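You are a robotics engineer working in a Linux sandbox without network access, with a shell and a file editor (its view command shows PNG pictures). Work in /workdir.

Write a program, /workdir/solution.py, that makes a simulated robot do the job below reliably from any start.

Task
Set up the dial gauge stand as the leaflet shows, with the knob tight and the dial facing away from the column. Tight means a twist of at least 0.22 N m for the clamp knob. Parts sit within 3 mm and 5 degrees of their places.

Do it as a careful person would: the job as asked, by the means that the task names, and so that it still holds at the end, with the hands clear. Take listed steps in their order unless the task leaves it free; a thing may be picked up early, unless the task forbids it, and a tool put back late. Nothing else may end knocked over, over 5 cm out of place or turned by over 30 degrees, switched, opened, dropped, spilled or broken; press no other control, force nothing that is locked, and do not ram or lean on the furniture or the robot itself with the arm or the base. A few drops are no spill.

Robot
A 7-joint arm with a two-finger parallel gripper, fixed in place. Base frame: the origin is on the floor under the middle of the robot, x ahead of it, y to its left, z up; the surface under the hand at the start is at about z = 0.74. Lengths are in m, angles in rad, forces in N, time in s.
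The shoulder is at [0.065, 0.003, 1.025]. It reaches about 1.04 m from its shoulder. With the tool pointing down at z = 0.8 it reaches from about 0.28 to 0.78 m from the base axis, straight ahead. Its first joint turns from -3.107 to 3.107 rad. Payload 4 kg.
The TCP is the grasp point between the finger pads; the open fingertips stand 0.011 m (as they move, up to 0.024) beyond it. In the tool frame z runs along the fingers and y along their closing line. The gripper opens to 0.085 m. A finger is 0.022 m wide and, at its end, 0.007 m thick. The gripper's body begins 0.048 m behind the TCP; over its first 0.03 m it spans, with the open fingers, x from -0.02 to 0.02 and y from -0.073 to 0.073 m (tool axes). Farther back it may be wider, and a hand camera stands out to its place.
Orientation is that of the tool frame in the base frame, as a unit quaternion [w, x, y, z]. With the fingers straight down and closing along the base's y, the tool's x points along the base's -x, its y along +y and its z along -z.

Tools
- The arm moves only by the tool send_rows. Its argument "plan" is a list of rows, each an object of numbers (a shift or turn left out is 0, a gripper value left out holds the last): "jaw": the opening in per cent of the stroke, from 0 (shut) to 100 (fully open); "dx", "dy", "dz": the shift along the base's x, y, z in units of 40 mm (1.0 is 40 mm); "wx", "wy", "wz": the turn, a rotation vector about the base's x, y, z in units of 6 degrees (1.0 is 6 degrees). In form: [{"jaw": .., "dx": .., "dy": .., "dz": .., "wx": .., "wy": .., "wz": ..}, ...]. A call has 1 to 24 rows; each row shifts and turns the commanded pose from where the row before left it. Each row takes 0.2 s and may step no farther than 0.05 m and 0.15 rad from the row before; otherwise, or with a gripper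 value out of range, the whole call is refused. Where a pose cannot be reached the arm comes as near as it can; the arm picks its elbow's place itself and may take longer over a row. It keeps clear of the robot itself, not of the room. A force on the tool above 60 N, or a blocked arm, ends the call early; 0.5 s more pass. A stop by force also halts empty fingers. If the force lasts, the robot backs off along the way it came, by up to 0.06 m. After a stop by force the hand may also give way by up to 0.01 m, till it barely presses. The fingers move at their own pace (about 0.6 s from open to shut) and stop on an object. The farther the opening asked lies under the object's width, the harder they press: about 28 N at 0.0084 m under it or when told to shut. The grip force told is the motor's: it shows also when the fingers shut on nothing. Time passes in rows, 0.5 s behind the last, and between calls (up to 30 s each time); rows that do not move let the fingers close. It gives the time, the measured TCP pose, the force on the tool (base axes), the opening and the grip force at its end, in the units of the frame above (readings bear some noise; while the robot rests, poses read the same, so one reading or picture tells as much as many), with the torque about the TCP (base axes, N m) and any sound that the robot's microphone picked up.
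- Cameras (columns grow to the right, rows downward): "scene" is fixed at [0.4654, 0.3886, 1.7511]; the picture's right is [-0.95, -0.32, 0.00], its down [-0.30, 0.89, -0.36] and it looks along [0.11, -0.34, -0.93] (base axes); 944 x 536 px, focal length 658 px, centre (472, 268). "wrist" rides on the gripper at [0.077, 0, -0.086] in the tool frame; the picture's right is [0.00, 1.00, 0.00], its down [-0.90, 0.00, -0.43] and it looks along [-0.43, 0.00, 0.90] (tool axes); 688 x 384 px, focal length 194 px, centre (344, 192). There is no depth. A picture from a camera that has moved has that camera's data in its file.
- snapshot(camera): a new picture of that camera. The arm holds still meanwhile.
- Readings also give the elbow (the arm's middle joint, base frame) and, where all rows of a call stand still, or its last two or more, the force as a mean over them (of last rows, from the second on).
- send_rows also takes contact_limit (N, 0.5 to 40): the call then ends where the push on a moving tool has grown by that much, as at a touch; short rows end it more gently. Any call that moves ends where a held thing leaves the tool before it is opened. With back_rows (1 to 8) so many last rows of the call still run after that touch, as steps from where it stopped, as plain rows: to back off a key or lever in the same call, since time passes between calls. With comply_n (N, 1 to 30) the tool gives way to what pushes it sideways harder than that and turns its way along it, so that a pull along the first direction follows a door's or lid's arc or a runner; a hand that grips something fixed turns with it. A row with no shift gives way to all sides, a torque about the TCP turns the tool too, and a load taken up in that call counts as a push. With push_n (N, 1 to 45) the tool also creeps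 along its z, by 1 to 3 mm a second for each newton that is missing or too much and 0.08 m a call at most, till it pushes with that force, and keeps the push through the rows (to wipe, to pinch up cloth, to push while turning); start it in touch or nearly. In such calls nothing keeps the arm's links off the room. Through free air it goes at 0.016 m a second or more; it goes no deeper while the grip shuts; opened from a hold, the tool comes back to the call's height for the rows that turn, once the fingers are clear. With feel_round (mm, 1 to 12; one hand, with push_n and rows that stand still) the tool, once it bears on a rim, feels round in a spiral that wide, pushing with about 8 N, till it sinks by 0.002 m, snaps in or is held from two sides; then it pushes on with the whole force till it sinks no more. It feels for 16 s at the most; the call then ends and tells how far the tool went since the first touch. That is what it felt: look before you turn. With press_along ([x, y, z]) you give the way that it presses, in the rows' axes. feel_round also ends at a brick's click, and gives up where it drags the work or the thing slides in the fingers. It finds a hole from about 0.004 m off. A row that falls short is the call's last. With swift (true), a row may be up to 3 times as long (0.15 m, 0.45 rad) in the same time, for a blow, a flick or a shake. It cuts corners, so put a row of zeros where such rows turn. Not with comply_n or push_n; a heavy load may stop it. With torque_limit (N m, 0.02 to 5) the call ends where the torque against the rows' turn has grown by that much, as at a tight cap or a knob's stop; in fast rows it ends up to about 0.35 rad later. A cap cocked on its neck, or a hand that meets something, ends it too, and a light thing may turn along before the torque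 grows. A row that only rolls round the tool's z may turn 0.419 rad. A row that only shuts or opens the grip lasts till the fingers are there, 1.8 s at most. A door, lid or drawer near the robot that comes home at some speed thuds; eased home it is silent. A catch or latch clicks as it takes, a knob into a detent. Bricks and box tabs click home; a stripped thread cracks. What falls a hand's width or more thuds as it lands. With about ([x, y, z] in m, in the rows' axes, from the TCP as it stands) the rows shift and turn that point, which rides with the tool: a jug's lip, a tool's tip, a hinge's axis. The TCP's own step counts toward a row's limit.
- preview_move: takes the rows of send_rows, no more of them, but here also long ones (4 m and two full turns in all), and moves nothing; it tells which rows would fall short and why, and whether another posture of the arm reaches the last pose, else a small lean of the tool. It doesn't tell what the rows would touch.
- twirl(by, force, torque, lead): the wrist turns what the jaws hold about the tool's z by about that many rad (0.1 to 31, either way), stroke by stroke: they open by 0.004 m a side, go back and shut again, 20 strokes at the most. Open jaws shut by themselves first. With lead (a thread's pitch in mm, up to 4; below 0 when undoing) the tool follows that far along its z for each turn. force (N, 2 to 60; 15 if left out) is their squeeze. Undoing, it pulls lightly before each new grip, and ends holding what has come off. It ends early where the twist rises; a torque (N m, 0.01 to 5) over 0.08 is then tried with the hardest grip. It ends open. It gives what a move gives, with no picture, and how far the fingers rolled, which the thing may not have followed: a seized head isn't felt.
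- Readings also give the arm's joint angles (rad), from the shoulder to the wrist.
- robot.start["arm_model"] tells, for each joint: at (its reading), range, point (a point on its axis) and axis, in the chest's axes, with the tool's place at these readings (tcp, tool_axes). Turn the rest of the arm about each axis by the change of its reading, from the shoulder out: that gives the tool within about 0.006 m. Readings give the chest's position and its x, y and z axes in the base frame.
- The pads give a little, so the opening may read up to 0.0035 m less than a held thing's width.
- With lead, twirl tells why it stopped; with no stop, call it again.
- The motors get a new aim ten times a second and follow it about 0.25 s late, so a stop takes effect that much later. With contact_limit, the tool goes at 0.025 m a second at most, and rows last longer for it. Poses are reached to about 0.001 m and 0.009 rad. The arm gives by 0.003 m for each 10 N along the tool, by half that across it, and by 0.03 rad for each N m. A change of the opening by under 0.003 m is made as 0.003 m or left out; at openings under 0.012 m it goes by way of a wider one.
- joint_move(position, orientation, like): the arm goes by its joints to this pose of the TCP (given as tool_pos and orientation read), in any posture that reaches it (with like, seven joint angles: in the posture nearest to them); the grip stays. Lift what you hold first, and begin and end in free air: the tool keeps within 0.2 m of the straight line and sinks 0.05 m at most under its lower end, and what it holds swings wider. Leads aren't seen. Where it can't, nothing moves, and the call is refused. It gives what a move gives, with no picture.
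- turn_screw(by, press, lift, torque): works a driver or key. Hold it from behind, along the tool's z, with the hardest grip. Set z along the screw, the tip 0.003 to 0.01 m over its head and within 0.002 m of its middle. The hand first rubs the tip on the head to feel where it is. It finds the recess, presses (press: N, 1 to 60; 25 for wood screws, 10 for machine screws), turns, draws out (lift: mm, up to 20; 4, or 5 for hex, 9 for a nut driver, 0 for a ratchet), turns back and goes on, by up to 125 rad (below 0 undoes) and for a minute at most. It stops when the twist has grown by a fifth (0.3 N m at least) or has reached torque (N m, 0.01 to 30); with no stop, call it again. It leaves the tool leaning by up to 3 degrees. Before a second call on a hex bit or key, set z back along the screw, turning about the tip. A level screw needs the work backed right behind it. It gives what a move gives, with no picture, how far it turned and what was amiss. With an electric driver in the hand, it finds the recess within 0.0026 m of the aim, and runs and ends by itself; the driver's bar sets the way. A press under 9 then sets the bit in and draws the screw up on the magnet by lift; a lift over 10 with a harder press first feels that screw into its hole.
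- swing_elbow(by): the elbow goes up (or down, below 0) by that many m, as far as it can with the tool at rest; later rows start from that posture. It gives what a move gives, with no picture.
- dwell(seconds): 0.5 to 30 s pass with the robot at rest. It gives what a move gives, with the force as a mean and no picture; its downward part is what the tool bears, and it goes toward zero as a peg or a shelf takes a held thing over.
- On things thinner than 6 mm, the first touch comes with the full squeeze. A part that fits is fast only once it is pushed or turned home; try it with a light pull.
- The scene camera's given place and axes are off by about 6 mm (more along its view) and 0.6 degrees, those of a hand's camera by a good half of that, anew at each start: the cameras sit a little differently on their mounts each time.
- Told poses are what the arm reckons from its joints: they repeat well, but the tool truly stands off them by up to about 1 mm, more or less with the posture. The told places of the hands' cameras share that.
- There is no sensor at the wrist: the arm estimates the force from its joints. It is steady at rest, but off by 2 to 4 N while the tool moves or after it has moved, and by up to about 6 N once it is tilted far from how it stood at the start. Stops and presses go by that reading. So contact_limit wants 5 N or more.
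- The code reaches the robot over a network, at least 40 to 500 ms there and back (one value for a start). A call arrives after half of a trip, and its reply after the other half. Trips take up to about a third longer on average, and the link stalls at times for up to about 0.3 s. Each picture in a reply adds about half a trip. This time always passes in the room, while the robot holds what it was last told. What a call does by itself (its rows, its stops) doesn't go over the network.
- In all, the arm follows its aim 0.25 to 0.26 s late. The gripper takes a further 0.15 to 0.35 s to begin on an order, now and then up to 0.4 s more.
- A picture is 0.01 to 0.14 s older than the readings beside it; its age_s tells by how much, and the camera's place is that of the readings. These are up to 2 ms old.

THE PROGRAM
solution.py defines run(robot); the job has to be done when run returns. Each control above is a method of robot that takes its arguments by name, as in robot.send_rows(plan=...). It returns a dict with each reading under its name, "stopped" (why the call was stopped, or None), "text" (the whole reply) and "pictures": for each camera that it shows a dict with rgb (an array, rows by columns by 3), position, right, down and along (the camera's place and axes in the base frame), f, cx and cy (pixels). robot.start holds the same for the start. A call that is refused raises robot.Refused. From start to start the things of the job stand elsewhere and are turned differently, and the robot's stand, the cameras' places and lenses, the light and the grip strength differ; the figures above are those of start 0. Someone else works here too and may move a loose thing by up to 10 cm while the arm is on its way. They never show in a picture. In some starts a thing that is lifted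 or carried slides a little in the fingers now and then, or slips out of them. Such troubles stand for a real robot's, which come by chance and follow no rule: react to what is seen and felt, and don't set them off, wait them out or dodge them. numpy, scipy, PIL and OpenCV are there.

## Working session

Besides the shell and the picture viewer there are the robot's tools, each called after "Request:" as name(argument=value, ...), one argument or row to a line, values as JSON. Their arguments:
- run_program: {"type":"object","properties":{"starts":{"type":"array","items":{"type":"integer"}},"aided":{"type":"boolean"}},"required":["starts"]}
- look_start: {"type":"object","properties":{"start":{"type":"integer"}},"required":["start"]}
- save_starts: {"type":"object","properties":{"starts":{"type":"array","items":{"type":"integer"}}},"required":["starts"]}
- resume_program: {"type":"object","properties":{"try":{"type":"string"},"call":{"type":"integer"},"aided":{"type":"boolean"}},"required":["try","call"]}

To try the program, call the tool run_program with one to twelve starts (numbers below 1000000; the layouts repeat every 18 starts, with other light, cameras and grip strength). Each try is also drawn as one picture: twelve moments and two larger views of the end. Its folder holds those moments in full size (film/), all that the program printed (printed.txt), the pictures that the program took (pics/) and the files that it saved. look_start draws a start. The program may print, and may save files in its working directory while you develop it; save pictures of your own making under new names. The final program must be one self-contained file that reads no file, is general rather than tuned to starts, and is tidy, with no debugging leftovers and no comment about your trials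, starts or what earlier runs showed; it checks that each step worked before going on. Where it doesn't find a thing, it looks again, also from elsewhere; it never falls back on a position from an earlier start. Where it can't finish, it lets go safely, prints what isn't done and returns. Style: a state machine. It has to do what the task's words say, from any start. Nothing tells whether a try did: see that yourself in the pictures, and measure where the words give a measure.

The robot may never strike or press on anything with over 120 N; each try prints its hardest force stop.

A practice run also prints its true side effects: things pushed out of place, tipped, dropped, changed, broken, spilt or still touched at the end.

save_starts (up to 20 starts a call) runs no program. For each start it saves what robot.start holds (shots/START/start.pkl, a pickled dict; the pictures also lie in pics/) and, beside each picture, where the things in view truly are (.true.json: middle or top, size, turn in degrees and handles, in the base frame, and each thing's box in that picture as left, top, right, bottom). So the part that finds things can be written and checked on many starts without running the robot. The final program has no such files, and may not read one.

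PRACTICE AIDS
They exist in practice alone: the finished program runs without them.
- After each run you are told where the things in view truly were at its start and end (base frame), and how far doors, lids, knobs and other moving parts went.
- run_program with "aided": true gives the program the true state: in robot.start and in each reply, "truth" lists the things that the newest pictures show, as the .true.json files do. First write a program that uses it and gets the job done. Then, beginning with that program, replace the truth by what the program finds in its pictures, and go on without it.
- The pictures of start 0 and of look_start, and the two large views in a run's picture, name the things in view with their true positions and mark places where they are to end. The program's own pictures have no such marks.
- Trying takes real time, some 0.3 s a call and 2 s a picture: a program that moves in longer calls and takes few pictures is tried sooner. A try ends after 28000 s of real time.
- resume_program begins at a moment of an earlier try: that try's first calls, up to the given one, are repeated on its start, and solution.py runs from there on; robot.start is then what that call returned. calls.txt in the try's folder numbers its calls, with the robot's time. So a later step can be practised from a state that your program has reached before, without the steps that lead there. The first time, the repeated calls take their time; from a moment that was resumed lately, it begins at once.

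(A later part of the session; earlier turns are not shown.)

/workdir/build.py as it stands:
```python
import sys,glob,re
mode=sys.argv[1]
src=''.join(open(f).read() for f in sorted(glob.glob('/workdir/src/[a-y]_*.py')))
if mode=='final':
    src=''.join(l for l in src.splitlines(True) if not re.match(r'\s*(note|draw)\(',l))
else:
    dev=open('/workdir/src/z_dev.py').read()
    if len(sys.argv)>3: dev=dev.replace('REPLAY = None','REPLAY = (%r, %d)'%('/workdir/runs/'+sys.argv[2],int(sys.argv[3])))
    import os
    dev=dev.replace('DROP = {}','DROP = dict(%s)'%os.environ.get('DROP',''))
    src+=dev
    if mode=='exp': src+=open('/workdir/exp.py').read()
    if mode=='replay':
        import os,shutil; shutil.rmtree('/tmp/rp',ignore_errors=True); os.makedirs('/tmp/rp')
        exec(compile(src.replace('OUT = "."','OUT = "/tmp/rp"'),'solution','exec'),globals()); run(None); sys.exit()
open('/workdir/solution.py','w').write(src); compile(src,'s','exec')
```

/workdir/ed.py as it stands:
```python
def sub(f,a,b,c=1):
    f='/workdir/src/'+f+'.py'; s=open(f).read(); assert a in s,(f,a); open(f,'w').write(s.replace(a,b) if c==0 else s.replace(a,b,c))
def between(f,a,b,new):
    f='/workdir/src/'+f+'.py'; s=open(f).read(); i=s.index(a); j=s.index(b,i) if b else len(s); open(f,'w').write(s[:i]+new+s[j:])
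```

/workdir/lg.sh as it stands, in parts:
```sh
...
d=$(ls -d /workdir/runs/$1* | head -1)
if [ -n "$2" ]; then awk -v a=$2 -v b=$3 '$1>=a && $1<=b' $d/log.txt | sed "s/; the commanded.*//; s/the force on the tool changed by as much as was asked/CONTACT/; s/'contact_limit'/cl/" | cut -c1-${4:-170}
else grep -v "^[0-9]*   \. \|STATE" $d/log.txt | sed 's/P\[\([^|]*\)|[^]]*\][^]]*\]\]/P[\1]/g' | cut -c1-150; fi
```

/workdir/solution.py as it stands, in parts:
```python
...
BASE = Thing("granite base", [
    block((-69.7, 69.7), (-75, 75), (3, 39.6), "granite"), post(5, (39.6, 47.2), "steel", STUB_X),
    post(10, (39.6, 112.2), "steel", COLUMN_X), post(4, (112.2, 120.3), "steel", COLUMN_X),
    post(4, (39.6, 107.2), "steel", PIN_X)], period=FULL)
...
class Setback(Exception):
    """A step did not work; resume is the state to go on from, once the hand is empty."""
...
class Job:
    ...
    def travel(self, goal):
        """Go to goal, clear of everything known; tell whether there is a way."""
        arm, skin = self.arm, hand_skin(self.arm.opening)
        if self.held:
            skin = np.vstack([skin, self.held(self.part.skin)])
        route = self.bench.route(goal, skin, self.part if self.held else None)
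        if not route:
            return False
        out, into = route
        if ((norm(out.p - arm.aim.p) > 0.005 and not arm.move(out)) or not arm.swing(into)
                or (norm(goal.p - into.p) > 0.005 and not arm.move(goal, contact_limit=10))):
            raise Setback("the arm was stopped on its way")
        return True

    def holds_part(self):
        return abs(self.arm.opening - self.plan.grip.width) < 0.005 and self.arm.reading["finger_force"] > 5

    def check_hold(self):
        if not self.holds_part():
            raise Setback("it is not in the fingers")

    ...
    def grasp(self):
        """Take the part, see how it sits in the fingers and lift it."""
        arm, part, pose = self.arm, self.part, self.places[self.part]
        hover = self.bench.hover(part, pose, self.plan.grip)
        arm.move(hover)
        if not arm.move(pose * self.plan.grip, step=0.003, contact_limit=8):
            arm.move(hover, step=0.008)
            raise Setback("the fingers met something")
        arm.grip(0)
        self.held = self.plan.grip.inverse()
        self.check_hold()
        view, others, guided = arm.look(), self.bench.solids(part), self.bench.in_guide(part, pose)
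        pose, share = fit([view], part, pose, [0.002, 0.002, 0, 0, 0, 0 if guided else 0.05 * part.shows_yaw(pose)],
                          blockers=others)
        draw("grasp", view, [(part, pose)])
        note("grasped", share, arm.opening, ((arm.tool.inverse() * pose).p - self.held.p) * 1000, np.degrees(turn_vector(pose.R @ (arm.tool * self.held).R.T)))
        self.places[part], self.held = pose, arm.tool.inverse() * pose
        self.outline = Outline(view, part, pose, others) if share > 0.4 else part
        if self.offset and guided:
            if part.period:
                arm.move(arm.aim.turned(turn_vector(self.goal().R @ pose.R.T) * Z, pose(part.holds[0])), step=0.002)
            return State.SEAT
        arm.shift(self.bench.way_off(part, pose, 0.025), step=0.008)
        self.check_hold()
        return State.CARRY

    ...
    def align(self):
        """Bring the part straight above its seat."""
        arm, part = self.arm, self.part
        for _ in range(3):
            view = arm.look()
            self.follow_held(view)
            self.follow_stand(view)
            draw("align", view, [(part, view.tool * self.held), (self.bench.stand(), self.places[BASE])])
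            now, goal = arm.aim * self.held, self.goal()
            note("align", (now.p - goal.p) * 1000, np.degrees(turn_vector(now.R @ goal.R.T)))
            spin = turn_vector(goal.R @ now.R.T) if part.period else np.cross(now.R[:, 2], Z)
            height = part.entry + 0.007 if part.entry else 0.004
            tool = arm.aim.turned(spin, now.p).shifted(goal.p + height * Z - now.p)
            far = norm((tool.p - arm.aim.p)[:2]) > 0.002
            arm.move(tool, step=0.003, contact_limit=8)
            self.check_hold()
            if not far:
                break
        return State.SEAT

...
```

```bash
cd /workdir && grep -E "REFUSED|SETBACK|held thing|Traceback" runs/030_*/log.txt | cut -c1-200; for s in 71 67; do echo == $s; awk '/STATE APPROACH setting/{p=1} /STATE APPROACH height/{p=0} p' runs/030_start$s/log.txt | sed "s/; the commanded.*//; s/the force on the tool changed by as much as was asked/CONTACT/; s/'contact_limit'/cl/" | cut -c1-190; done
```

```text
runs/030_start67/log.txt:48   . send_rows 4x[ 0.  0. 25.]  [0.5813 0.1545 0.7898] F [1.6 -0.6 1.7] w 0.0324 2.3 t 109.3 stopped in row 4: the held thing left the tool; the commanded pose is now the me
runs/030_start67/log.txt:48 SETBACK it is not in the fingers
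runs/030_start67/log.txt:65   . send_rows 4x[ 0.  0. 25.]  [0.5804 0.1534 0.7903] F [0.9 -0.3 -0.1] w 0.0328 1.2 t 148 stopped in row 4: the held thing left the tool; the commanded pose is now the mea
runs/030_start67/log.txt:65 SETBACK it is not in the fingers
runs/030_start67/log.txt:102   . send_rows 3x[ 0.  0. 50.]  [0.6942 0.1115 0.8425] F [2.1 0.1 1.7] w 0 21.9 t 218.8 stopped in row 3: the held thing left the tool; the commanded pose is now the measur
runs/030_start67/log.txt:102 SETBACK the arm was stopped on its way
runs/030_start67/log.txt:227   . send_rows 4x[ 0.  0. 25.]  [0.5174 -0.2273 0.7926] F [2.6 -0.9 1.5] w 0.016 0 t 632.6 stopped in row 4: the held thing left the tool; the commanded pose is now the mea
runs/030_start67/log.txt:227 SETBACK it is not in the fingers
runs/030_start73/log.txt:108   . joint_move   [0.7086 0.1727 0.877] F [2.2 -1.4 1.4] w 0 33.3 t 197.6 the held thing left the tool; the commanded pose is now the measured one
runs/030_start73/log.txt:108 SETBACK the arm was stopped on its way
runs/030_start74/log.txt:109   . send_rows 3x[ 0.  0. 50.]  [0.5409 0.1619 0.8418] F [0.1 -1.7 0] w 0 33.1 t 247.7 stopped in row 3: the held thing left the tool; the commanded pose is now the measure
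runs/030_start74/log.txt:109 SETBACK the arm was stopped on its way
== 71
56 STATE APPROACH setting cylinder
56 plan fit 0.02584 P[0.4674 0.3852 0.7677|x [0.71 0.71 0.  ] z [ 0.  0. -1.]] P[0.6530 0.1393 0.8217|x [1. 0. 0.] z [ 0.  0. -1.]]
57   . send_rows 1x[0 0 0]  [0.6534 0.1395 0.8254] F [-3 0.1 -3.9] w 0.0371 0.1 t 130.2 
58   . send_rows 1x[ 0.  0. 20.]  [0.6528 0.1393 0.8458] F [0.8 1.1 -1.8] w 0.0371 0 t 131.7 
59   . joint_move   [0.5754 0.2768 0.8449] F [-1.1 0.2 -2.2] w 0.0371 0 t 133.3 
60   . joint_move   [0.468 0.3842 0.8442] F [-0.2 2.2 -3.1] w 0.0371 0.1 t 135.7 
61   . send_rows 3x[  0.   0. -50.] {cl: 10} [0.4672 0.3857 0.7955] F [-0.3 0.7 -1.9] w 0.0371 0.1 t 139.2 
62 hover 0.6748 0.5799 [ 0.08 -0.57  0.  ] 0
62 STATE GRASP setting cylinder
63   . send_rows 1x[ 0.1 -0.6  0. ]  [0.4682 0.3842 0.7953] F [-1.2 1 -1.8] w 0.0371 0 t 140.7 
64   . send_rows 9x[  0.   0. -27.] {cl: 8} [0.4682 0.3846 0.7677] F [-0.9 1.5 -0.5] w 0.0371 0 t 143.3 
65   . send_rows 1x[0 0 0]  [0.4681 0.3848 0.7678] F [-1.4 1.4 -0.4] w 0.0248 34.2 t 144.7 
66 grasped 0.6121 0.0248 [-1.03 -0.03  0.07] [ 0.11  0.04 -0.03]
67   . send_rows 4x[ 0.  0. 25.]  [0.4679 0.3845 0.7931] F [-2.2 0.6 -6] w 0.0248 34.9 t 146.8 
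67 STATE CARRY setting cylinder
68   . send_rows 3x[ 0.  0. 50.]  [0.4677 0.3844 0.8428] F [0.4 0.9 -4.7] w 0.0248 34.5 t 148.6 
69   . joint_move   [0.5773 0.277 0.85] F [-1.8 1.4 -3.9] w 0.0248 34.9 t 150.2 
70   . joint_move   [0.6537 0.1388 0.8576] F [-1.5 1.8 -4] w 0.0248 34.7 t 151.8 
71   . send_rows 1x[  0.   0. -20.] {cl: 10} [0.6544 0.1397 0.8378] F [-2.4 1 0.6] w 0.0248 34.7 t 153.4 
71 STATE ALIGN setting cylinder
72 held 0.8519 0.9074 0.6631 [-0.22 -0.09 -0.62] [0. 0. 0.]
72 stand 0.624 [ 0.31 -0.1   0.  ] 0.2424
72 align [-0.13  0.09 16.  ] [-0.  -0.  -0.1]
73   . send_rows 5x[  0.1  -0.1 -12. ] {cl: 8} [0.6541 0.1393 0.8261] F [0.8 -0.4 -1.5] w 0.0248 34.9 t 155.8 
73 STATE SEAT setting cylinder
74   . send_rows 7x[ 0.   0.  -8.3] {cl: 7} [0.6542 0.1395 0.8217] F [-1 0.8 -1] w 0.0248 34.7 t 158.4 stopped in row 7: CONTACT
74 seating -0.1007 [-1.   0.8 -1. ] [-0.14 -0.13 0.07]
74 seated -0.1007 [-1.   0.8 -1. ]
74 STATE RELEASE setting cylinder
75   . send_rows 1x[0 0 0]  [0.6542 0.1395 0.8216] F [-0.8 1 -1.5] w 0.0367 0.1 t 159.6 
76   . send_rows 4x[ 0.   0.4 26.8]  [0.6544 0.1395 0.8485] F [-1.6 1.2 -4.8] w 0.0367 0 t 161.3 
76 STATE CHECK setting cylinder
77 stand 0.6498 [-0.12 -0.02  0.  ] -0.1054
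77 on seat setting cylinder 0.68 [0.78 0.05 0.  ] [0. 0. 0.]
77 STATE CHOOSE setting cylinder
== 67
91 STATE APPROACH setting cylinder
91 plan fit 0.01034 P[0.6945 0.1123 0.7680|x [0.97 0.26 0.  ] z [ 0.  0. -1.]] P[0.6515 -0.0097 0.8220|x [1. 0. 0.] z [ 0.  0. -1.]]
92   . send_rows 1x[0 0 0]  [0.6513 -0.01 0.8257] F [0.3 -0.2 1.3] w 0.0368 0 t 203.8 
93   . send_rows 2x[ 0.  0. 35.]  [0.6511 -0.0095 0.8603] F [1.3 -0.1 0.4] w 0.0368 0 t 205.5 
94   . joint_move   [0.6944 0.1124 0.845] F [3 -1.6 1.7] w 0.0368 0 t 207.1 
95   . send_rows 3x[  0.   0. -50.] {cl: 10} [0.695 0.1122 0.7947] F [1.5 -0.2 1.6] w 0.0368 0.1 t 209.9 
96 hover 0.8407 0.7164 [-0.53 -0.49  0.  ] 0
96 STATE GRASP setting cylinder
97   . send_rows 1x[-0.5 -0.5  0. ]  [0.6942 0.111 0.7951] F [1.9 -0.6 1.7] w 0.0368 0.1 t 211.1 
98   . send_rows 9x[  0.   0. -27.] {cl: 8} [0.6938 0.1119 0.7672] F [1.3 -1.2 2.7] w 0.0368 0.1 t 213.6 
99   . send_rows 1x[0 0 0]  [0.694 0.1117 0.7676] F [1.7 -1.4 3.1] w 0.0248 27 t 215 
100 grasped 0.6593 0.0248 [ 0.35 -0.25 -0.39] [ 0.24 -0.08 -0.06]
101   . send_rows 4x[ 0.  0. 25.]  [0.6941 0.112 0.7928] F [1.3 -0.5 1] w 0.0248 26.8 t 216.8 
101 STATE CARRY setting cylinder
102   . send_rows 3x[ 0.  0. 50.]  [0.6942 0.1115 0.8425] F [2.1 0.1 1.7] w 0 21.9 t 218.8 stopped in row 3: the held thing left the tool
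102 SETBACK the arm was stopped on its way
102 STATE RECOVER setting cylinder
103   . send_rows 1x[0 0 0]  [0.6944 0.1115 0.8427] F [2 -0.2 2] w 0.0368 0.2 t 220.2 
104   . send_rows 3x[ 0.  0. 20.]  [0.6943 0.1116 0.8632] F [0.8 -0.3 1] w 0.0368 0 t 221.5 
104 STATE INSPECT setting cylinder
105   . send_rows 1x[0 0 0]  [0.6943 0.1116 0.8628] F [0.8 -0.3 1.1] w 0.0852 0 t 223 
106   . joint_move   [0.6944 0.1119 0.8852] F [-0.7 0.7 1.6] w 0.0852 0 t 228.3 
108   . joint_move   [0.6946 0.1112 0.885] F [0.5 -0.6 0.7] w 0.0852 0.1 t 238.4 
109 on seat setting cylinder 0.4304 [ 3.09 -2.27  0.  ] [0. 0. 0.]
109 sight setting cylinder 0.797 P[0.6970 0.1221 0.7524|x [ 0.  0. -1.] z [0.17 0.99 0.  ]] [0.6099 0.2883 0.797 0.2417 0.4304]
109 STATE CHOOSE setting cylinder
109 STATE APPROACH setting cylinder
109 plan fit 1.967 P[0.6968 0.1208 0.7714|x [-0.15 -0.91 -0.38] z [ 0.06  0.38 -0.92]] P[0.6326 -0.0097 0.8148|x [0.38 0.   0.92] z [ 0.92  0.   -0.38]]
110   . send_rows 1x[0 0 0]  [0.6946 0.1112 0.8853] F [0.4 -0.8 0.5] w 0.0368 0.1 t 243.8 
111   . joint_move   [0.6949 0.1095 0.8482] F [1.9 0.1 2.5] w 0.0368 0 t 246.3 
112   . send_rows 3x[  0.   0. -50.] {cl: 10} [0.695 0.1096 0.7982] F [3.6 -0.3 2.9] w 0.0368 0 t 249 
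113 hover 0.5694 0.3022 [ 0.22 -0.16  0.  ] 0.07614
113 STATE GRASP setting cylinder
114   . send_rows 1x[ 0.3 -0.2  0. ]  [0.6948 0.1095 0.7979] F [3.7 -0.2 2.9] w 0.0368 0 t 250.3 
115   . send_rows 10x[  1.8  10.9 -26.7] {cl: 8} [0.6971 0.1216 0.7706] F [2.8 0.3 2.6] w 0.0368 0.1 t 253 
116   . send_rows 1x[0 0 0]  [0.6973 0.1214 0.771] F [2.5 0.2 2.9] w 0.0248 27.1 t 254.2 
117 grasped 0.8846 0.0248 [-0.59  0.33 -0.25] [ 0.1   0.08 -2.05]
118   . send_rows 4x[ 0.  0. 25.]  [0.6969 0.1208 0.7965] F [1.7 0.1 0.4] w 0.0248 26.7 t 256.1 
118 STATE CARRY setting cylinder
119   . send_rows 4x[  0.   0. 100.]  [0.697 0.1208 0.8947] F [2.2 -0.6 0.6] w 0.0248 26.7 t 259.7 
120   . joint_move   [0.7159 0.0597 0.8895] F [1 -0.3 1.6] w 0.0248 27.1 t 261.9 
121   . joint_move   [0.7135 0.0077 0.9132] F [3.9 -0.6 1.4] w 0.0248 27.2 t 264.1 
122   . joint_move   [0.6864 -0.0162 0.9634] F [2.7 -0.7 -0.1] w 0.0248 26.9 t 266.3 
123   . joint_move   [0.6326 -0.0088 1.032] F [3.9 -0.3 0.6] w 0.0248 26.9 t 268.5 
124   . send_rows 9x[   0.    0. -200.] {cl: 10} [0.6329 -0.0086 0.8314] F [3.6 -0.2 -0.5] w 0.0248 26.7 t 277.1 
124 STATE ALIGN setting cylinder
125 held 0.875 0.8197 0.9091 [-0.42  0.73  0.35] [0. 0. 0.]
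125 stand 0.644 [0.73 0.07 0.  ] -0.358
125 align [-0.29 -0.11 16.  ] [-0.   -0.    0.14]
126   . send_rows 5x[  0.3   0.1 -12. ] {cl: 8} [0.6336 -0.0085 0.8197] F [3 0.4 0.8] w 0.0248 26.5 t 279.2 
126 STATE SEAT setting cylinder
127   . send_rows 8x[ 0.   0.  -8.5] {cl: 7} [0.6339 -0.0084 0.8149] F [3.1 -0.2 3.8] w 0.0248 26.9 t 281.6 stopped in row 8: CONTACT
127 seating -0.2027 [ 3.1 -0.2  3.8] [0.03 0.29 -0.05]
127 seated -0.2027 [ 3.1 -0.2  3.8]
127 STATE RELEASE setting cylinder
128   . send_rows 1x[0 0 0]  [0.6338 -0.0084 0.8149] F [3.5 -0.5 2.2] w 0.0368 0.1 t 282.8 
129   . send_rows 4x[-26.4   0.5  11.1]  [0.6071 -0.0088 0.8264] F [3.7 -1.9 0.8] w 0.0368 0.1 t 284.3 
129 STATE CHECK setting cylinder
130 stand 0.7402 [ 0.54 -0.1   0.  ] -0.06805
130 on seat setting cylinder 0.8676 [-0.09  1.28  0.  ] [0. 0. 0.]
130 STATE CHOOSE setting cylinder
```

```bash
cd /workdir && for f in runs/02[2345]_*/log.txt runs/030_*/log.txt; do grep -A3 "STATE CHECK setting" $f | grep -m1 "on seat"; done | sed 's/.*cylinder//; s/[][]/ /g' | awk '{printf "%.1f,%.1f ", $2,$3; x+=$2; y+=$3; xx+=$2*$2; yy+=$3*$3; n++} END{print "\n", n, x/n, y/n, sqrt(xx/n-(x/n)^2), sqrt(yy/n-(y/n)^2)}' | fold -w 200; for f in runs/02[2345]_*/log.txt runs/030_*/log.txt; do awk '/STATE GRASP setting/{p=1} p&&/grasped/{print; exit}' $f; done | sed 's/[][]/ /g' | awk '{r=sqrt($5*$5+$6*$6); printf "%.1f,%.1f ", $5,$6; x+=$5; y+=$6; xx+=$5*$5; yy+=$6*$6; n++} END{print "\n", n, x/n, y/n, sqrt(xx/n-(x/n)^2), sqrt(yy/n-(y/n)^2)}' | fold -w 200
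```

```text
0.0,0.4 9.1,7.2 -1.2,-0.5 -1.7,0.7 0.3,0.9 -0.0,-0.2 0.7,-0.1 0.2,-0.6 5.3,-7.3 0.4,-0.3 0.7,-0.7 0.1,-0.0 0.4,0.2 0.1,1.0 0.2,0.2 -0.1,-0.1 0.6,-0.4 1.3,-0.3 0.8,0.9 1.3,-0.2 -0.1,1.1 1.1,0.9 -0.1,1.
0 -0.3,-0.5 -0.3,-0.1 0.5,0.1 0.1,-0.1 0.1,-0.4 0.2,-0.1 0.7,0.3 0.4,0.1 0.8,-0.2 0.2,-0.7 0.2,-0.1 -0.1,0.1 -0.3,0.1 0.5,-0.5 1.3,1.6 -1.0,-0.3 0.9,-0.3 0.2,-0.7 -1.8,-0.1 1.2,-0.5 -2.4,1.2 0.3,0.3 0
.6,-0.4 -0.5,-0.4 -0.1,1.3 0.0,-0.3 0.8,0.1 0.1,-0.6 0.3,-0.1 0.5,0.2 0.2,0.3 
 54 0.411852 0.0474074 1.55578 1.50371
-0.8,0.3 -0.6,0.3 1.0,-0.7 -0.6,0.8 -0.7,0.6 -0.2,0.9 -0.3,-0.4 0.1,0.1 0.6,-1.3 -0.3,-0.3 -0.8,-0.7 -0.3,0.2 0.4,0.2 -0.1,-1.2 -1.0,-0.7 -0.0,0.0 0.4,-0.5 -0.3,0.6 -1.9,0.6 -0.8,0.5 -0.3,0.6 -0.6,0.6
 -0.5,-1.4 -0.2,-0.9 -0.2,-0.8 -0.0,-0.1 0.6,-0.3 -0.4,0.2 0.7,0.2 -0.9,0.2 -0.4,-0.3 -0.8,-0.2 -0.1,-0.6 -0.5,0.2 0.1,0.2 0.0,-0.1 -0.7,0.0 -1.1,0.2 0.0,-0.6 -0.0,0.4 -0.6,-0.5 0.4,-0.7 -0.6,0.7 -0.7
,0.2 -0.1,-0.1 -0.4,-0.5 -0.4,-0.7 0.3,-0.2 0.0,-0.4 -1.0,-0.0 0.1,-0.2 0.2,-0.6 -0.4,-0.3 0.0,0.1 
 54 -0.269444 -0.123519 0.509885 0.540796
```

```bash
cd /workdir && cat > /tmp/e3.py <<'E'
import sys; sys.path.insert(0,'/workdir')
from ed import *
sub('f_job','''            raise Setback("the arm was stopped on its way")
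''','''            self.check_hold()
            raise Setback("the arm was stopped on its way")
''')
sub('f_job','''        if not self.holds_part():
            raise Setback("it is not in the fingers")''','''        if self.held and not self.holds_part():
            raise Setback("it is not in the fingers")''')
sub('f_job','''        arm, part = self.arm, self.part
        arm.aim = arm.tool
        if self.held and self.holds_part():
            if self.bench.in_guide''','''        arm, part = self.arm, self.part
        print(f"Setback with the {(part or BASE).name}: {self.setback}.")
        arm.aim = arm.tool
        if self.held and self.holds_part():
            if self.bench.in_guide''')
E
python /tmp/e3.py && DROP="gauge=.4,bush=.35,knob=.35,bracket=.3,sleeve=.25,cylinder=.25,anvil=.25" python build.py dev && grep -n "^DROP" solution.py
```

```text
1765:DROP = dict(gauge=.4,bush=.35,knob=.35,bracket=.3,sleeve=.25,cylinder=.25,anvil=.25)
```

Request:
run_program(
  starts=[200,201,202,203,204,205,206,207,208,209],
  aided=true,
)

```text
start 200: the program ran to its end; ended at 1399 s after 459 calls; force stops 0; side effects: none; picture: runs/031_start200/film.png
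truly, at the start (base frame, m): grooved anvil middle [0.678, 0.183, 0.747], turned -27.0 degrees; setting cylinder middle [0.79, 0.156, 0.75], turned 85.0 degrees; height sleeve middle [0.55, -0.008, 0.766], turned -138.0 degrees; gauge bracket middle [0.532, 0.168, 0.751], turned -125.0 degrees; flanged bush middle [0.708, -0.13, 0.796], turned -89.0 degrees; dial gauge middle [0.772, -0.295, 0.75], turned 35.0 degrees; clamp knob middle [0.523, -0.161, 0.751], turned 146.0 degrees; granite stand base middle [0.685, -0.01, 0.8], turned -90.0 degrees; gauge rest middle [0.708, -0.16, 0.767], turned -89.0 degrees
truly, at the end (base frame, m): grooved anvil middle [0.658, -0.006, 0.795], turned -101.0 degrees; setting cylinder middle [0.79, 0.156, 0.75], turned 85.0 degrees; height sleeve middle [0.55, -0.008, 0.766], turned -138.0 degrees; gauge bracket middle [0.532, 0.168, 0.751], turned -125.0 degrees; flanged bush middle [0.708, -0.13, 0.796], turned -89.0 degrees; dial gauge middle [0.772, -0.295, 0.75], turned 35.0 degrees; clamp knob middle [0.523, -0.161, 0.751], turned 146.0 degrees; granite stand base middle [0.685, -0.01, 0.8], turned -90.0 degrees; gauge rest middle [0.708, -0.16, 0.767], turned -89.0 degrees
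Setback with the grooved anvil: it is not in the fingers.
Setback with the grooved anvil: it is not in the fingers.
Setback with the grooved anvil: it does not go home.
Setback with the grooved anvil: it does not go home.
Setback with the grooved anvil: it does not go home.
Not done: grooved anvil, setting cylinder, height sleeve, gauge bracket, clamp knob, flanged bush, dial gauge. Last trouble: it does not go home.

start 201: the program ran to its end; ended at 1475 s after 572 calls; force stops 0; side effects: none; picture: runs/031_start201/film.png
truly, at the start (base frame, m): grooved anvil middle [0.54, 0.304, 0.747], turned -58.0 degrees; setting cylinder middle [0.675, 0.282, 0.75], turned -139.0 degrees; height sleeve middle [0.635, 0.022, 0.766], turned 23.0 degrees; gauge bracket middle [0.655, 0.426, 0.751], turned 143.0 degrees; flanged bush middle [0.72, -0.08, 0.796], turned -88.0 degrees; dial gauge middle [0.508, -0.099, 0.75], turned -100.0 degrees; clamp knob middle [0.793, -0.022, 0.751], turned -126.0 degrees; gauge rest middle [0.721, -0.11, 0.767], turned -88.0 degrees; granite stand base middle [0.685, 0.14, 0.8], turned -90.0 degrees
truly, at the end (base frame, m): grooved anvil middle [0.653, 0.14, 0.787], turned -90.0 degrees; setting cylinder middle [0.653, 0.14, 0.804], turned -121.0 degrees; height sleeve middle [0.713, 0.14, 0.806], turned -118.0 degrees; gauge bracket middle [0.694, 0.14, 0.843], turned -90.0 degrees; flanged bush middle [0.653, 0.139, 0.848], turned -87.0 degrees; dial gauge middle [0.653, 0.139, 0.873], turned -90.0 degrees; clamp knob middle [0.713, 0.14, 0.865], turned 61.0 degrees; granite stand base middle [0.685, 0.14, 0.8], turned -90.0 degrees; gauge rest middle [0.721, -0.11, 0.767], turned -88.0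 degrees; gauge stand leaflet middle [0.941, 0.181, 0.873], turned -88.0 degrees
Setback with the grooved anvil: it is not in the fingers.
Setback with the height sleeve: it is not in the fingers.
Setback with the clamp knob: it is not in the fingers.
Setback with the dial gauge: it is not in the fingers.
Setback with the setting cylinder: it is not in the fingers.
Setback with the setting cylinder: the arm was stopped on its way.
Setback with the setting cylinder: the arm was stopped on its way.
The stand is set up.

start 202: the program ran to its end; ended at 2176 s after 635 calls; force stops 0; side effects: none; picture: runs/031_start202/film.png
truly, at the start (base frame, m): grooved anvil middle [0.608, 0.263, 0.747], turned -126.0 degrees; setting cylinder middle [0.57, 0.199, 0.75], turned -65.0 degrees; height sleeve middle [0.556, -0.098, 0.766], turned -24.0 degrees; gauge bracket middle [0.744, 0.257, 0.751], turned -41.0 degrees; flanged bush middle [0.755, -0.109, 0.796], turned -79.0 degrees; dial gauge middle [0.581, 0.03, 0.75], turned -15.0 degrees; clamp knob middle [0.8, 0.093, 0.751], turned -147.0 degrees; granite stand base middle [0.685, 0.04, 0.8], turned -90.0 degrees
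truly, at the end (base frame, m): grooved anvil middle [0.615, 0.262, 0.747], turned -117.0 degrees; setting cylinder middle [0.57, 0.199, 0.75], turned -65.0 degrees; height sleeve middle [0.556, -0.098, 0.766], turned -24.0 degrees; gauge bracket middle [0.744, 0.257, 0.751], turned -41.0 degrees; flanged bush middle [0.757, -0.109, 0.796], turned -77.0 degrees; dial gauge middle [0.581, 0.03, 0.75], turned -15.0 degrees; clamp knob middle [0.8, 0.093, 0.751], turned -147.0 degrees; granite stand base middle [0.686, 0.039, 0.8], turned -91.0 degrees; gauge rest middle [0.764, -0.139, 0.767], turned -77.0 degrees
Setback with the grooved anvil: it has shifted in the fingers.
Setback with the grooved anvil: there is no way to take it.
Setback with the grooved anvil: the base is not where it was.
Setback with the grooved anvil: there is no way to take it.
Setback with the grooved anvil: the arm was stopped on its way.
Setback with the grooved anvil: the fingers met something.
Setback with the grooved anvil: there is no way to take it.
Setback with the grooved anvil: the base is not where it was.
Not done: grooved anvil, setting cylinder, height sleeve, gauge bracket, clamp knob, flanged bush, dial gauge. Last trouble: the base does not look as it should.

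start 203: the program ran to its end; ended at 818 s after 285 calls; force stops 0; side effects: none; picture: runs/031_start203/film.png
truly, at the start (base frame, m): grooved anvil middle [0.701, 0.345, 0.747], turned 94.0 degrees; setting cylinder middle [0.709, 0.284, 0.75], turned 118.0 degrees; height sleeve middle [0.514, 0.098, 0.766], turned -48.0 degrees; gauge bracket middle [0.616, 0.324, 0.751], turned -22.0 degrees; flanged bush middle [0.741, -0.133, 0.796], turned -64.0 degrees; dial gauge middle [0.635, -0.21, 0.75], turned -61.0 degrees; clamp knob middle [0.551, -0.07, 0.751], turned 118.0 degrees; granite stand base middle [0.685, 0.09, 0.8], turned -90.0 degrees; gauge rest middle [0.754, -0.16, 0.767], turned -64.0 degrees
truly, at the end (base frame, m): grooved anvil middle [0.653, 0.09, 0.787], turned 117.0 degrees; setting cylinder middle [0.654, 0.089, 0.804], turned 89.0 degrees; height sleeve middle [0.713, 0.09, 0.806], turned -63.0 degrees; gauge bracket middle [0.694, 0.09, 0.843], turned -90.0 degrees; flanged bush middle [0.653, 0.09, 0.848], turned -45.0 degrees; dial gauge middle [0.653, 0.09, 0.873], turned -90.0 degrees; clamp knob middle [0.713, 0.09, 0.865], turned 11.0 degrees; granite stand base middle [0.685, 0.09, 0.8], turned -90.0 degrees; gauge stand leaflet middle [0.942, 0.047, 0.873], turned -89.0 degrees; gauge rest middle [0.754, -0.16, 0.767], turned -64.0 degrees
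Setback with the grooved anvil: it is not in the fingers.
Setback with the gauge bracket: it is not in the fingers.
Setback with the clamp knob: it is not in the fingers.
The stand is set up.

start 204: the program ran to its end; ended at 695 s after 244 calls; force stops 0; side effects: none; picture: runs/031_start204/film.png
truly, at the start (base frame, m): grooved anvil middle [0.537, 0.144, 0.747], turned 96.0 degrees; setting cylinder middle [0.744, 0.304, 0.75], turned -155.0 degrees; height sleeve middle [0.508, 0.063, 0.766], turned 90.0 degrees; gauge bracket middle [0.723, 0.502, 0.751], turned -39.0 degrees; flanged bush middle [0.695, -0.108, 0.796], turned -117.0 degrees; dial gauge middle [0.782, 0.007, 0.75], turned -38.0 degrees; clamp knob middle [0.557, 0.253, 0.751], turned -47.0 degrees; gauge rest middle [0.682, -0.135, 0.767], turned -117.0 degrees
truly, at the end (base frame, m): grooved anvil middle [0.653, 0.14, 0.787], turned 81.0 degrees; setting cylinder middle [0.654, 0.14, 0.804], turned 175.0 degrees; height sleeve middle [0.713, 0.14, 0.806], turned 76.0 degrees; gauge bracket middle [0.694, 0.14, 0.843], turned -90.0 degrees; flanged bush middle [0.653, 0.14, 0.848], turned -103.0 degrees; dial gauge middle [0.653, 0.14, 0.873], turned -90.0 degrees; clamp knob middle [0.713, 0.14, 0.865], turned 162.0 degrees; granite stand base middle [0.685, 0.14, 0.8], turned -90.0 degrees; gauge stand leaflet middle [0.945, 0.151, 0.873], turned -90.0 degrees; gauge rest middle [0.682, -0.135, 0.767], turned -117.0 degrees
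The stand is set up.

start 205: the program ran to its end; ended at 1301 s after 489 calls; force stops 0; side effects: none; picture: runs/031_start205/film.png
truly, at the start (base frame, m): grooved anvil middle [0.635, 0.307, 0.747], turned 44.0 degrees; setting cylinder middle [0.515, 0.44, 0.75], turned 16.0 degrees; height sleeve middle [0.711, 0.306, 0.766], turned 33.0 degrees; gauge bracket middle [0.759, 0.502, 0.751], turned 136.0 degrees; flanged bush middle [0.762, -0.038, 0.796], turned -85.0 degrees; dial gauge middle [0.611, -0.054, 0.75], turned -119.0 degrees; clamp knob middle [0.716, -0.156, 0.751], turned -165.0 degrees; gauge rest middle [0.765, -0.068, 0.767], turned -85.0 degrees; granite stand base middle [0.685, 0.14, 0.8], turned -90.0 degrees
truly, at the end (base frame, m): grooved anvil middle [0.654, 0.14, 0.787], turned 14.0 degrees; setting cylinder middle [0.653, 0.142, 0.804], turned -28.0 degrees; height sleeve middle [0.713, 0.141, 0.806], turned 4.0 degrees; gauge bracket middle [0.695, 0.141, 0.843], turned -90.0 degrees; flanged bush middle [0.653, 0.141, 0.848], turned -84.0 degrees; dial gauge middle [0.653, 0.141, 0.873], turned -90.0 degrees; clamp knob middle [0.713, 0.141, 0.865], turned -56.0 degrees; granite stand base middle [0.685, 0.141, 0.8], turned -90.0 degrees; gauge rest middle [0.765, -0.068, 0.767], turned -85.0 degrees; gauge stand leaflet middle [0.936, 0.134, 0.873], turned -98.0 degrees
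Setback with the gauge bracket: it is not in the fingers.
Setback with the gauge bracket: it is not in the fingers.
Setback with the clamp knob: it is not in the fingers.
Setback with the clamp knob: it has shifted in the fingers.
Setback with the clamp knob: there is no way to take it.
Setback with the dial gauge: it is not in the fingers.
The stand is set up.

start 206: the program ran to its end; ended at 886 s after 308 calls; force stops 0; side effects: none; picture: runs/031_start206/film.png
truly, at the start (base frame, m): grooved anvil middle [0.692, 0.215, 0.747], turned 15.0 degrees; setting cylinder middle [0.818, 0.067, 0.75], turned -164.0 degrees; height sleeve middle [0.545, 0.126, 0.766], turned 113.0 degrees; gauge bracket middle [0.444, 0.267, 0.751], turned -73.0 degrees; flanged bush middle [0.626, -0.156, 0.796], turned -105.0 degrees; dial gauge middle [0.746, -0.146, 0.75], turned 10.0 degrees; clamp knob middle [0.554, -0.074, 0.751], turned 91.0 degrees; gauge rest middle [0.618, -0.185, 0.767], turned -105.0 degrees; granite stand base middle [0.685, 0.04, 0.8], turned -90.0 degrees
truly, at the end (base frame, m): grooved anvil middle [0.653, 0.04, 0.787], turned -47.0 degrees; setting cylinder middle [0.654, 0.04, 0.804], turned -149.0 degrees; height sleeve middle [0.713, 0.04, 0.806], turned 98.0 degrees; gauge bracket middle [0.694, 0.04, 0.843], turned -90.0 degrees; flanged bush middle [0.653, 0.041, 0.848], turned -91.0 degrees; dial gauge middle [0.653, 0.041, 0.873], turned -90.0 degrees; clamp knob middle [0.713, 0.04, 0.865], turned 38.0 degrees; granite stand base middle [0.685, 0.04, 0.8], turned -90.0 degrees; gauge rest middle [0.618, -0.185, 0.767], turned -105.0 degrees; gauge stand leaflet middle [0.961, 0.054, 0.873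], turned -89.0 degrees
Setback with the grooved anvil: it is not in the fingers.
Setback with the clamp knob: it is not in the fingers.
Setback with the dial gauge: it is not in the fingers.
The stand is set up.

start 207: the program ran to its end; ended at 1013 s after 380 calls; force stops 0; side effects: none; picture: runs/031_start207/film.png
truly, at the start (base frame, m): grooved anvil middle [0.652, 0.226, 0.747], turned 113.0 degrees; setting cylinder middle [0.609, 0.299, 0.75], turned -87.0 degrees; height sleeve middle [0.529, 0.298, 0.766], turned -89.0 degrees; gauge bracket middle [0.496, 0.129, 0.751], turned 97.0 degrees; flanged bush middle [0.789, -0.142, 0.796], turned -120.0 degrees; dial gauge middle [0.562, -0.234, 0.75], turned -42.0 degrees; clamp knob middle [0.467, 0.0, 0.751], turned -143.0 degrees; granite stand base middle [0.685, 0.04, 0.8], turned -90.0 degrees
truly, at the end (base frame, m): grooved anvil middle [0.653, 0.04, 0.787], turned 100.0 degrees; setting cylinder middle [0.654, 0.04, 0.804], turned 139.0 degrees; height sleeve middle [0.713, 0.04, 0.806], turned -135.0 degrees; gauge bracket middle [0.694, 0.04, 0.843], turned -90.0 degrees; flanged bush middle [0.653, 0.04, 0.848], turned -105.0 degrees; dial gauge middle [0.653, 0.039, 0.873], turned -89.0 degrees; clamp knob middle [0.713, 0.04, 0.865], turned 33.0 degrees; granite stand base middle [0.685, 0.04, 0.8], turned -90.0 degrees; gauge rest middle [0.775, -0.168, 0.767], turned -120.0 degrees; gauge stand leaflet middle [0.95, -0.089, 0.873], turned -89.0 degrees
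Setback with the setting cylinder: it is not in the fingers.
Setback with the height sleeve: it is not in the fingers.
Setback with the clamp knob: it is not in the fingers.
Setback with the flanged bush: it is not in the fingers.
The stand is set up.

start 208: the program ran to its end; ended at 514 s after 194 calls; force stops 0; side effects: none; picture: runs/031_start208/film.png
truly, at the start (base frame, m): grooved anvil middle [0.524, -0.059, 0.747], turned -137.0 degrees; setting cylinder middle [0.806, 0.226, 0.75], turned 53.0 degrees; height sleeve middle [0.531, 0.068, 0.766], turned 44.0 degrees; gauge bracket middle [0.644, 0.272, 0.751], turned -41.0 degrees; flanged bush middle [0.749, -0.204, 0.796], turned -83.0 degrees; dial gauge middle [0.556, -0.202, 0.75], turned 124.0 degrees; clamp knob middle [0.657, -0.265, 0.751], turned -86.0 degrees; granite stand base middle [0.685, -0.01, 0.8], turned -90.0 degrees; gauge rest middle [0.753, -0.234, 0.767], turned -83.0 degrees; gauge stand leaflet middle [0.923, -0.04, 0.873], turned -98.0 degrees
truly, at the end (base frame, m): grooved anvil middle [0.653, -0.01, 0.787], turned -137.0 degrees; setting cylinder middle [0.654, -0.01, 0.804], turned 38.0 degrees; height sleeve middle [0.713, -0.01, 0.806], turned 29.0 degrees; gauge bracket middle [0.694, -0.01, 0.843], turned -90.0 degrees; flanged bush middle [0.653, -0.01, 0.848], turned -75.0 degrees; dial gauge middle [0.653, -0.01, 0.873], turned -90.0 degrees; clamp knob middle [0.713, -0.01, 0.865], turned -172.0 degrees; granite stand base middle [0.685, -0.01, 0.8], turned -90.0 degrees; gauge stand leaflet middle [0.923, -0.04, 0.873], turned -98.0 degrees; gauge rest middle [0.753, -0.234, 0.767], turned -83.0 degrees
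The stand is set up.

start 209: the program ran to its end; ended at 678 s after 245 calls; force stops 0; side effects: none; picture: runs/031_start209/film.png
truly, at the start (base frame, m): grooved anvil middle [0.505, -0.031, 0.747], turned 54.0 degrees; setting cylinder middle [0.492, 0.227, 0.75], turned -21.0 degrees; height sleeve middle [0.564, 0.206, 0.766], turned 45.0 degrees; gauge bracket middle [0.833, 0.285, 0.751], turned 151.0 degrees; flanged bush middle [0.607, -0.183, 0.796], turned -89.0 degrees; dial gauge middle [0.742, -0.101, 0.75], turned 117.0 degrees; clamp knob middle [0.413, -0.074, 0.751], turned 0.0 degrees; gauge rest middle [0.607, -0.213, 0.767], turned -89.0 degrees; granite stand base middle [0.685, 0.04, 0.8], turned -90.0 degrees
truly, at the end (base frame, m): grooved anvil middle [0.653, 0.04, 0.787], turned 54.0 degrees; setting cylinder middle [0.654, 0.041, 0.804], turned -52.0 degrees; height sleeve middle [0.713, 0.041, 0.806], turned -64.0 degrees; gauge bracket middle [0.694, 0.04, 0.843], turned -90.0 degrees; flanged bush middle [0.653, 0.04, 0.848], turned -75.0 degrees; dial gauge middle [0.653, 0.04, 0.873], turned -90.0 degrees; clamp knob middle [0.713, 0.04, 0.865], turned -105.0 degrees; granite stand base middle [0.685, 0.04, 0.8], turned -90.0 degrees; gauge rest middle [0.607, -0.213, 0.767], turned -89.0 degrees; gauge stand leaflet middle [0.929, -0.075, 0.873], turned -91.0 degrees
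Setback with the height sleeve: it is not in the fingers.
The stand is set up.
```

```bash
cd /workdir; ls runs | tail -30; cat lg.sh; for r in 031_start200 031_start202; do echo == $r; grep -E "DROPPED|SETBACK|Setback|sight|stand|calibrated" runs/$r/printed.txt | cut -c1-220 | head -80; done
```

```text
026_start87
026_start88
026_start89
026_start90
026_start91
026_start92
026_start93
026_start94
026_start95
027_start88
028_start88
029_start88
030_start65
030_start67
030_start68
030_start71
030_start72
030_start73
030_start74
030_start88
031_start200
031_start201
031_start202
031_start203
031_start204
031_start205
031_start206
031_start207
031_start208
031_start209
#!/bin/bash
# lg.sh RUN [from to]: the notes of a run, without moves
d=$(ls -d /workdir/runs/$1* | head -1)
if [ -n "$2" ]; then awk -v a=$2 -v b=$3 '$1>=a && $1<=b' $d/log.txt | sed "s/; the commanded.*//; s/the force on the tool changed by as much as was asked/CONTACT/; s/'contact_limit'/cl/" | cut -c1-${4:-170}
else grep -v "^[0-9]*   \. \|STATE" $d/log.txt | sed 's/P\[\([^|]*\)|[^]]*\][^]]*\]\]/P[\1]/g' | cut -c1-150; fi
== 031_start200
Setback with the grooved anvil: it is not in the fingers.
Setback with the grooved anvil: it is not in the fingers.
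Setback with the grooved anvil: it does not go home.
Setback with the grooved anvil: it does not go home.
Setback with the grooved anvil: it does not go home.
== 031_start202
Setback with the grooved anvil: it has shifted in the fingers.
Setback with the grooved anvil: there is no way to take it.
Setback with the grooved anvil: the base is not where it was.
Setback with the grooved anvil: there is no way to take it.
Setback with the grooved anvil: the arm was stopped on its way.
Setback with the grooved anvil: the fingers met something.
Setback with the grooved anvil: there is no way to take it.
Setback with the grooved anvil: the base is not where it was.
```

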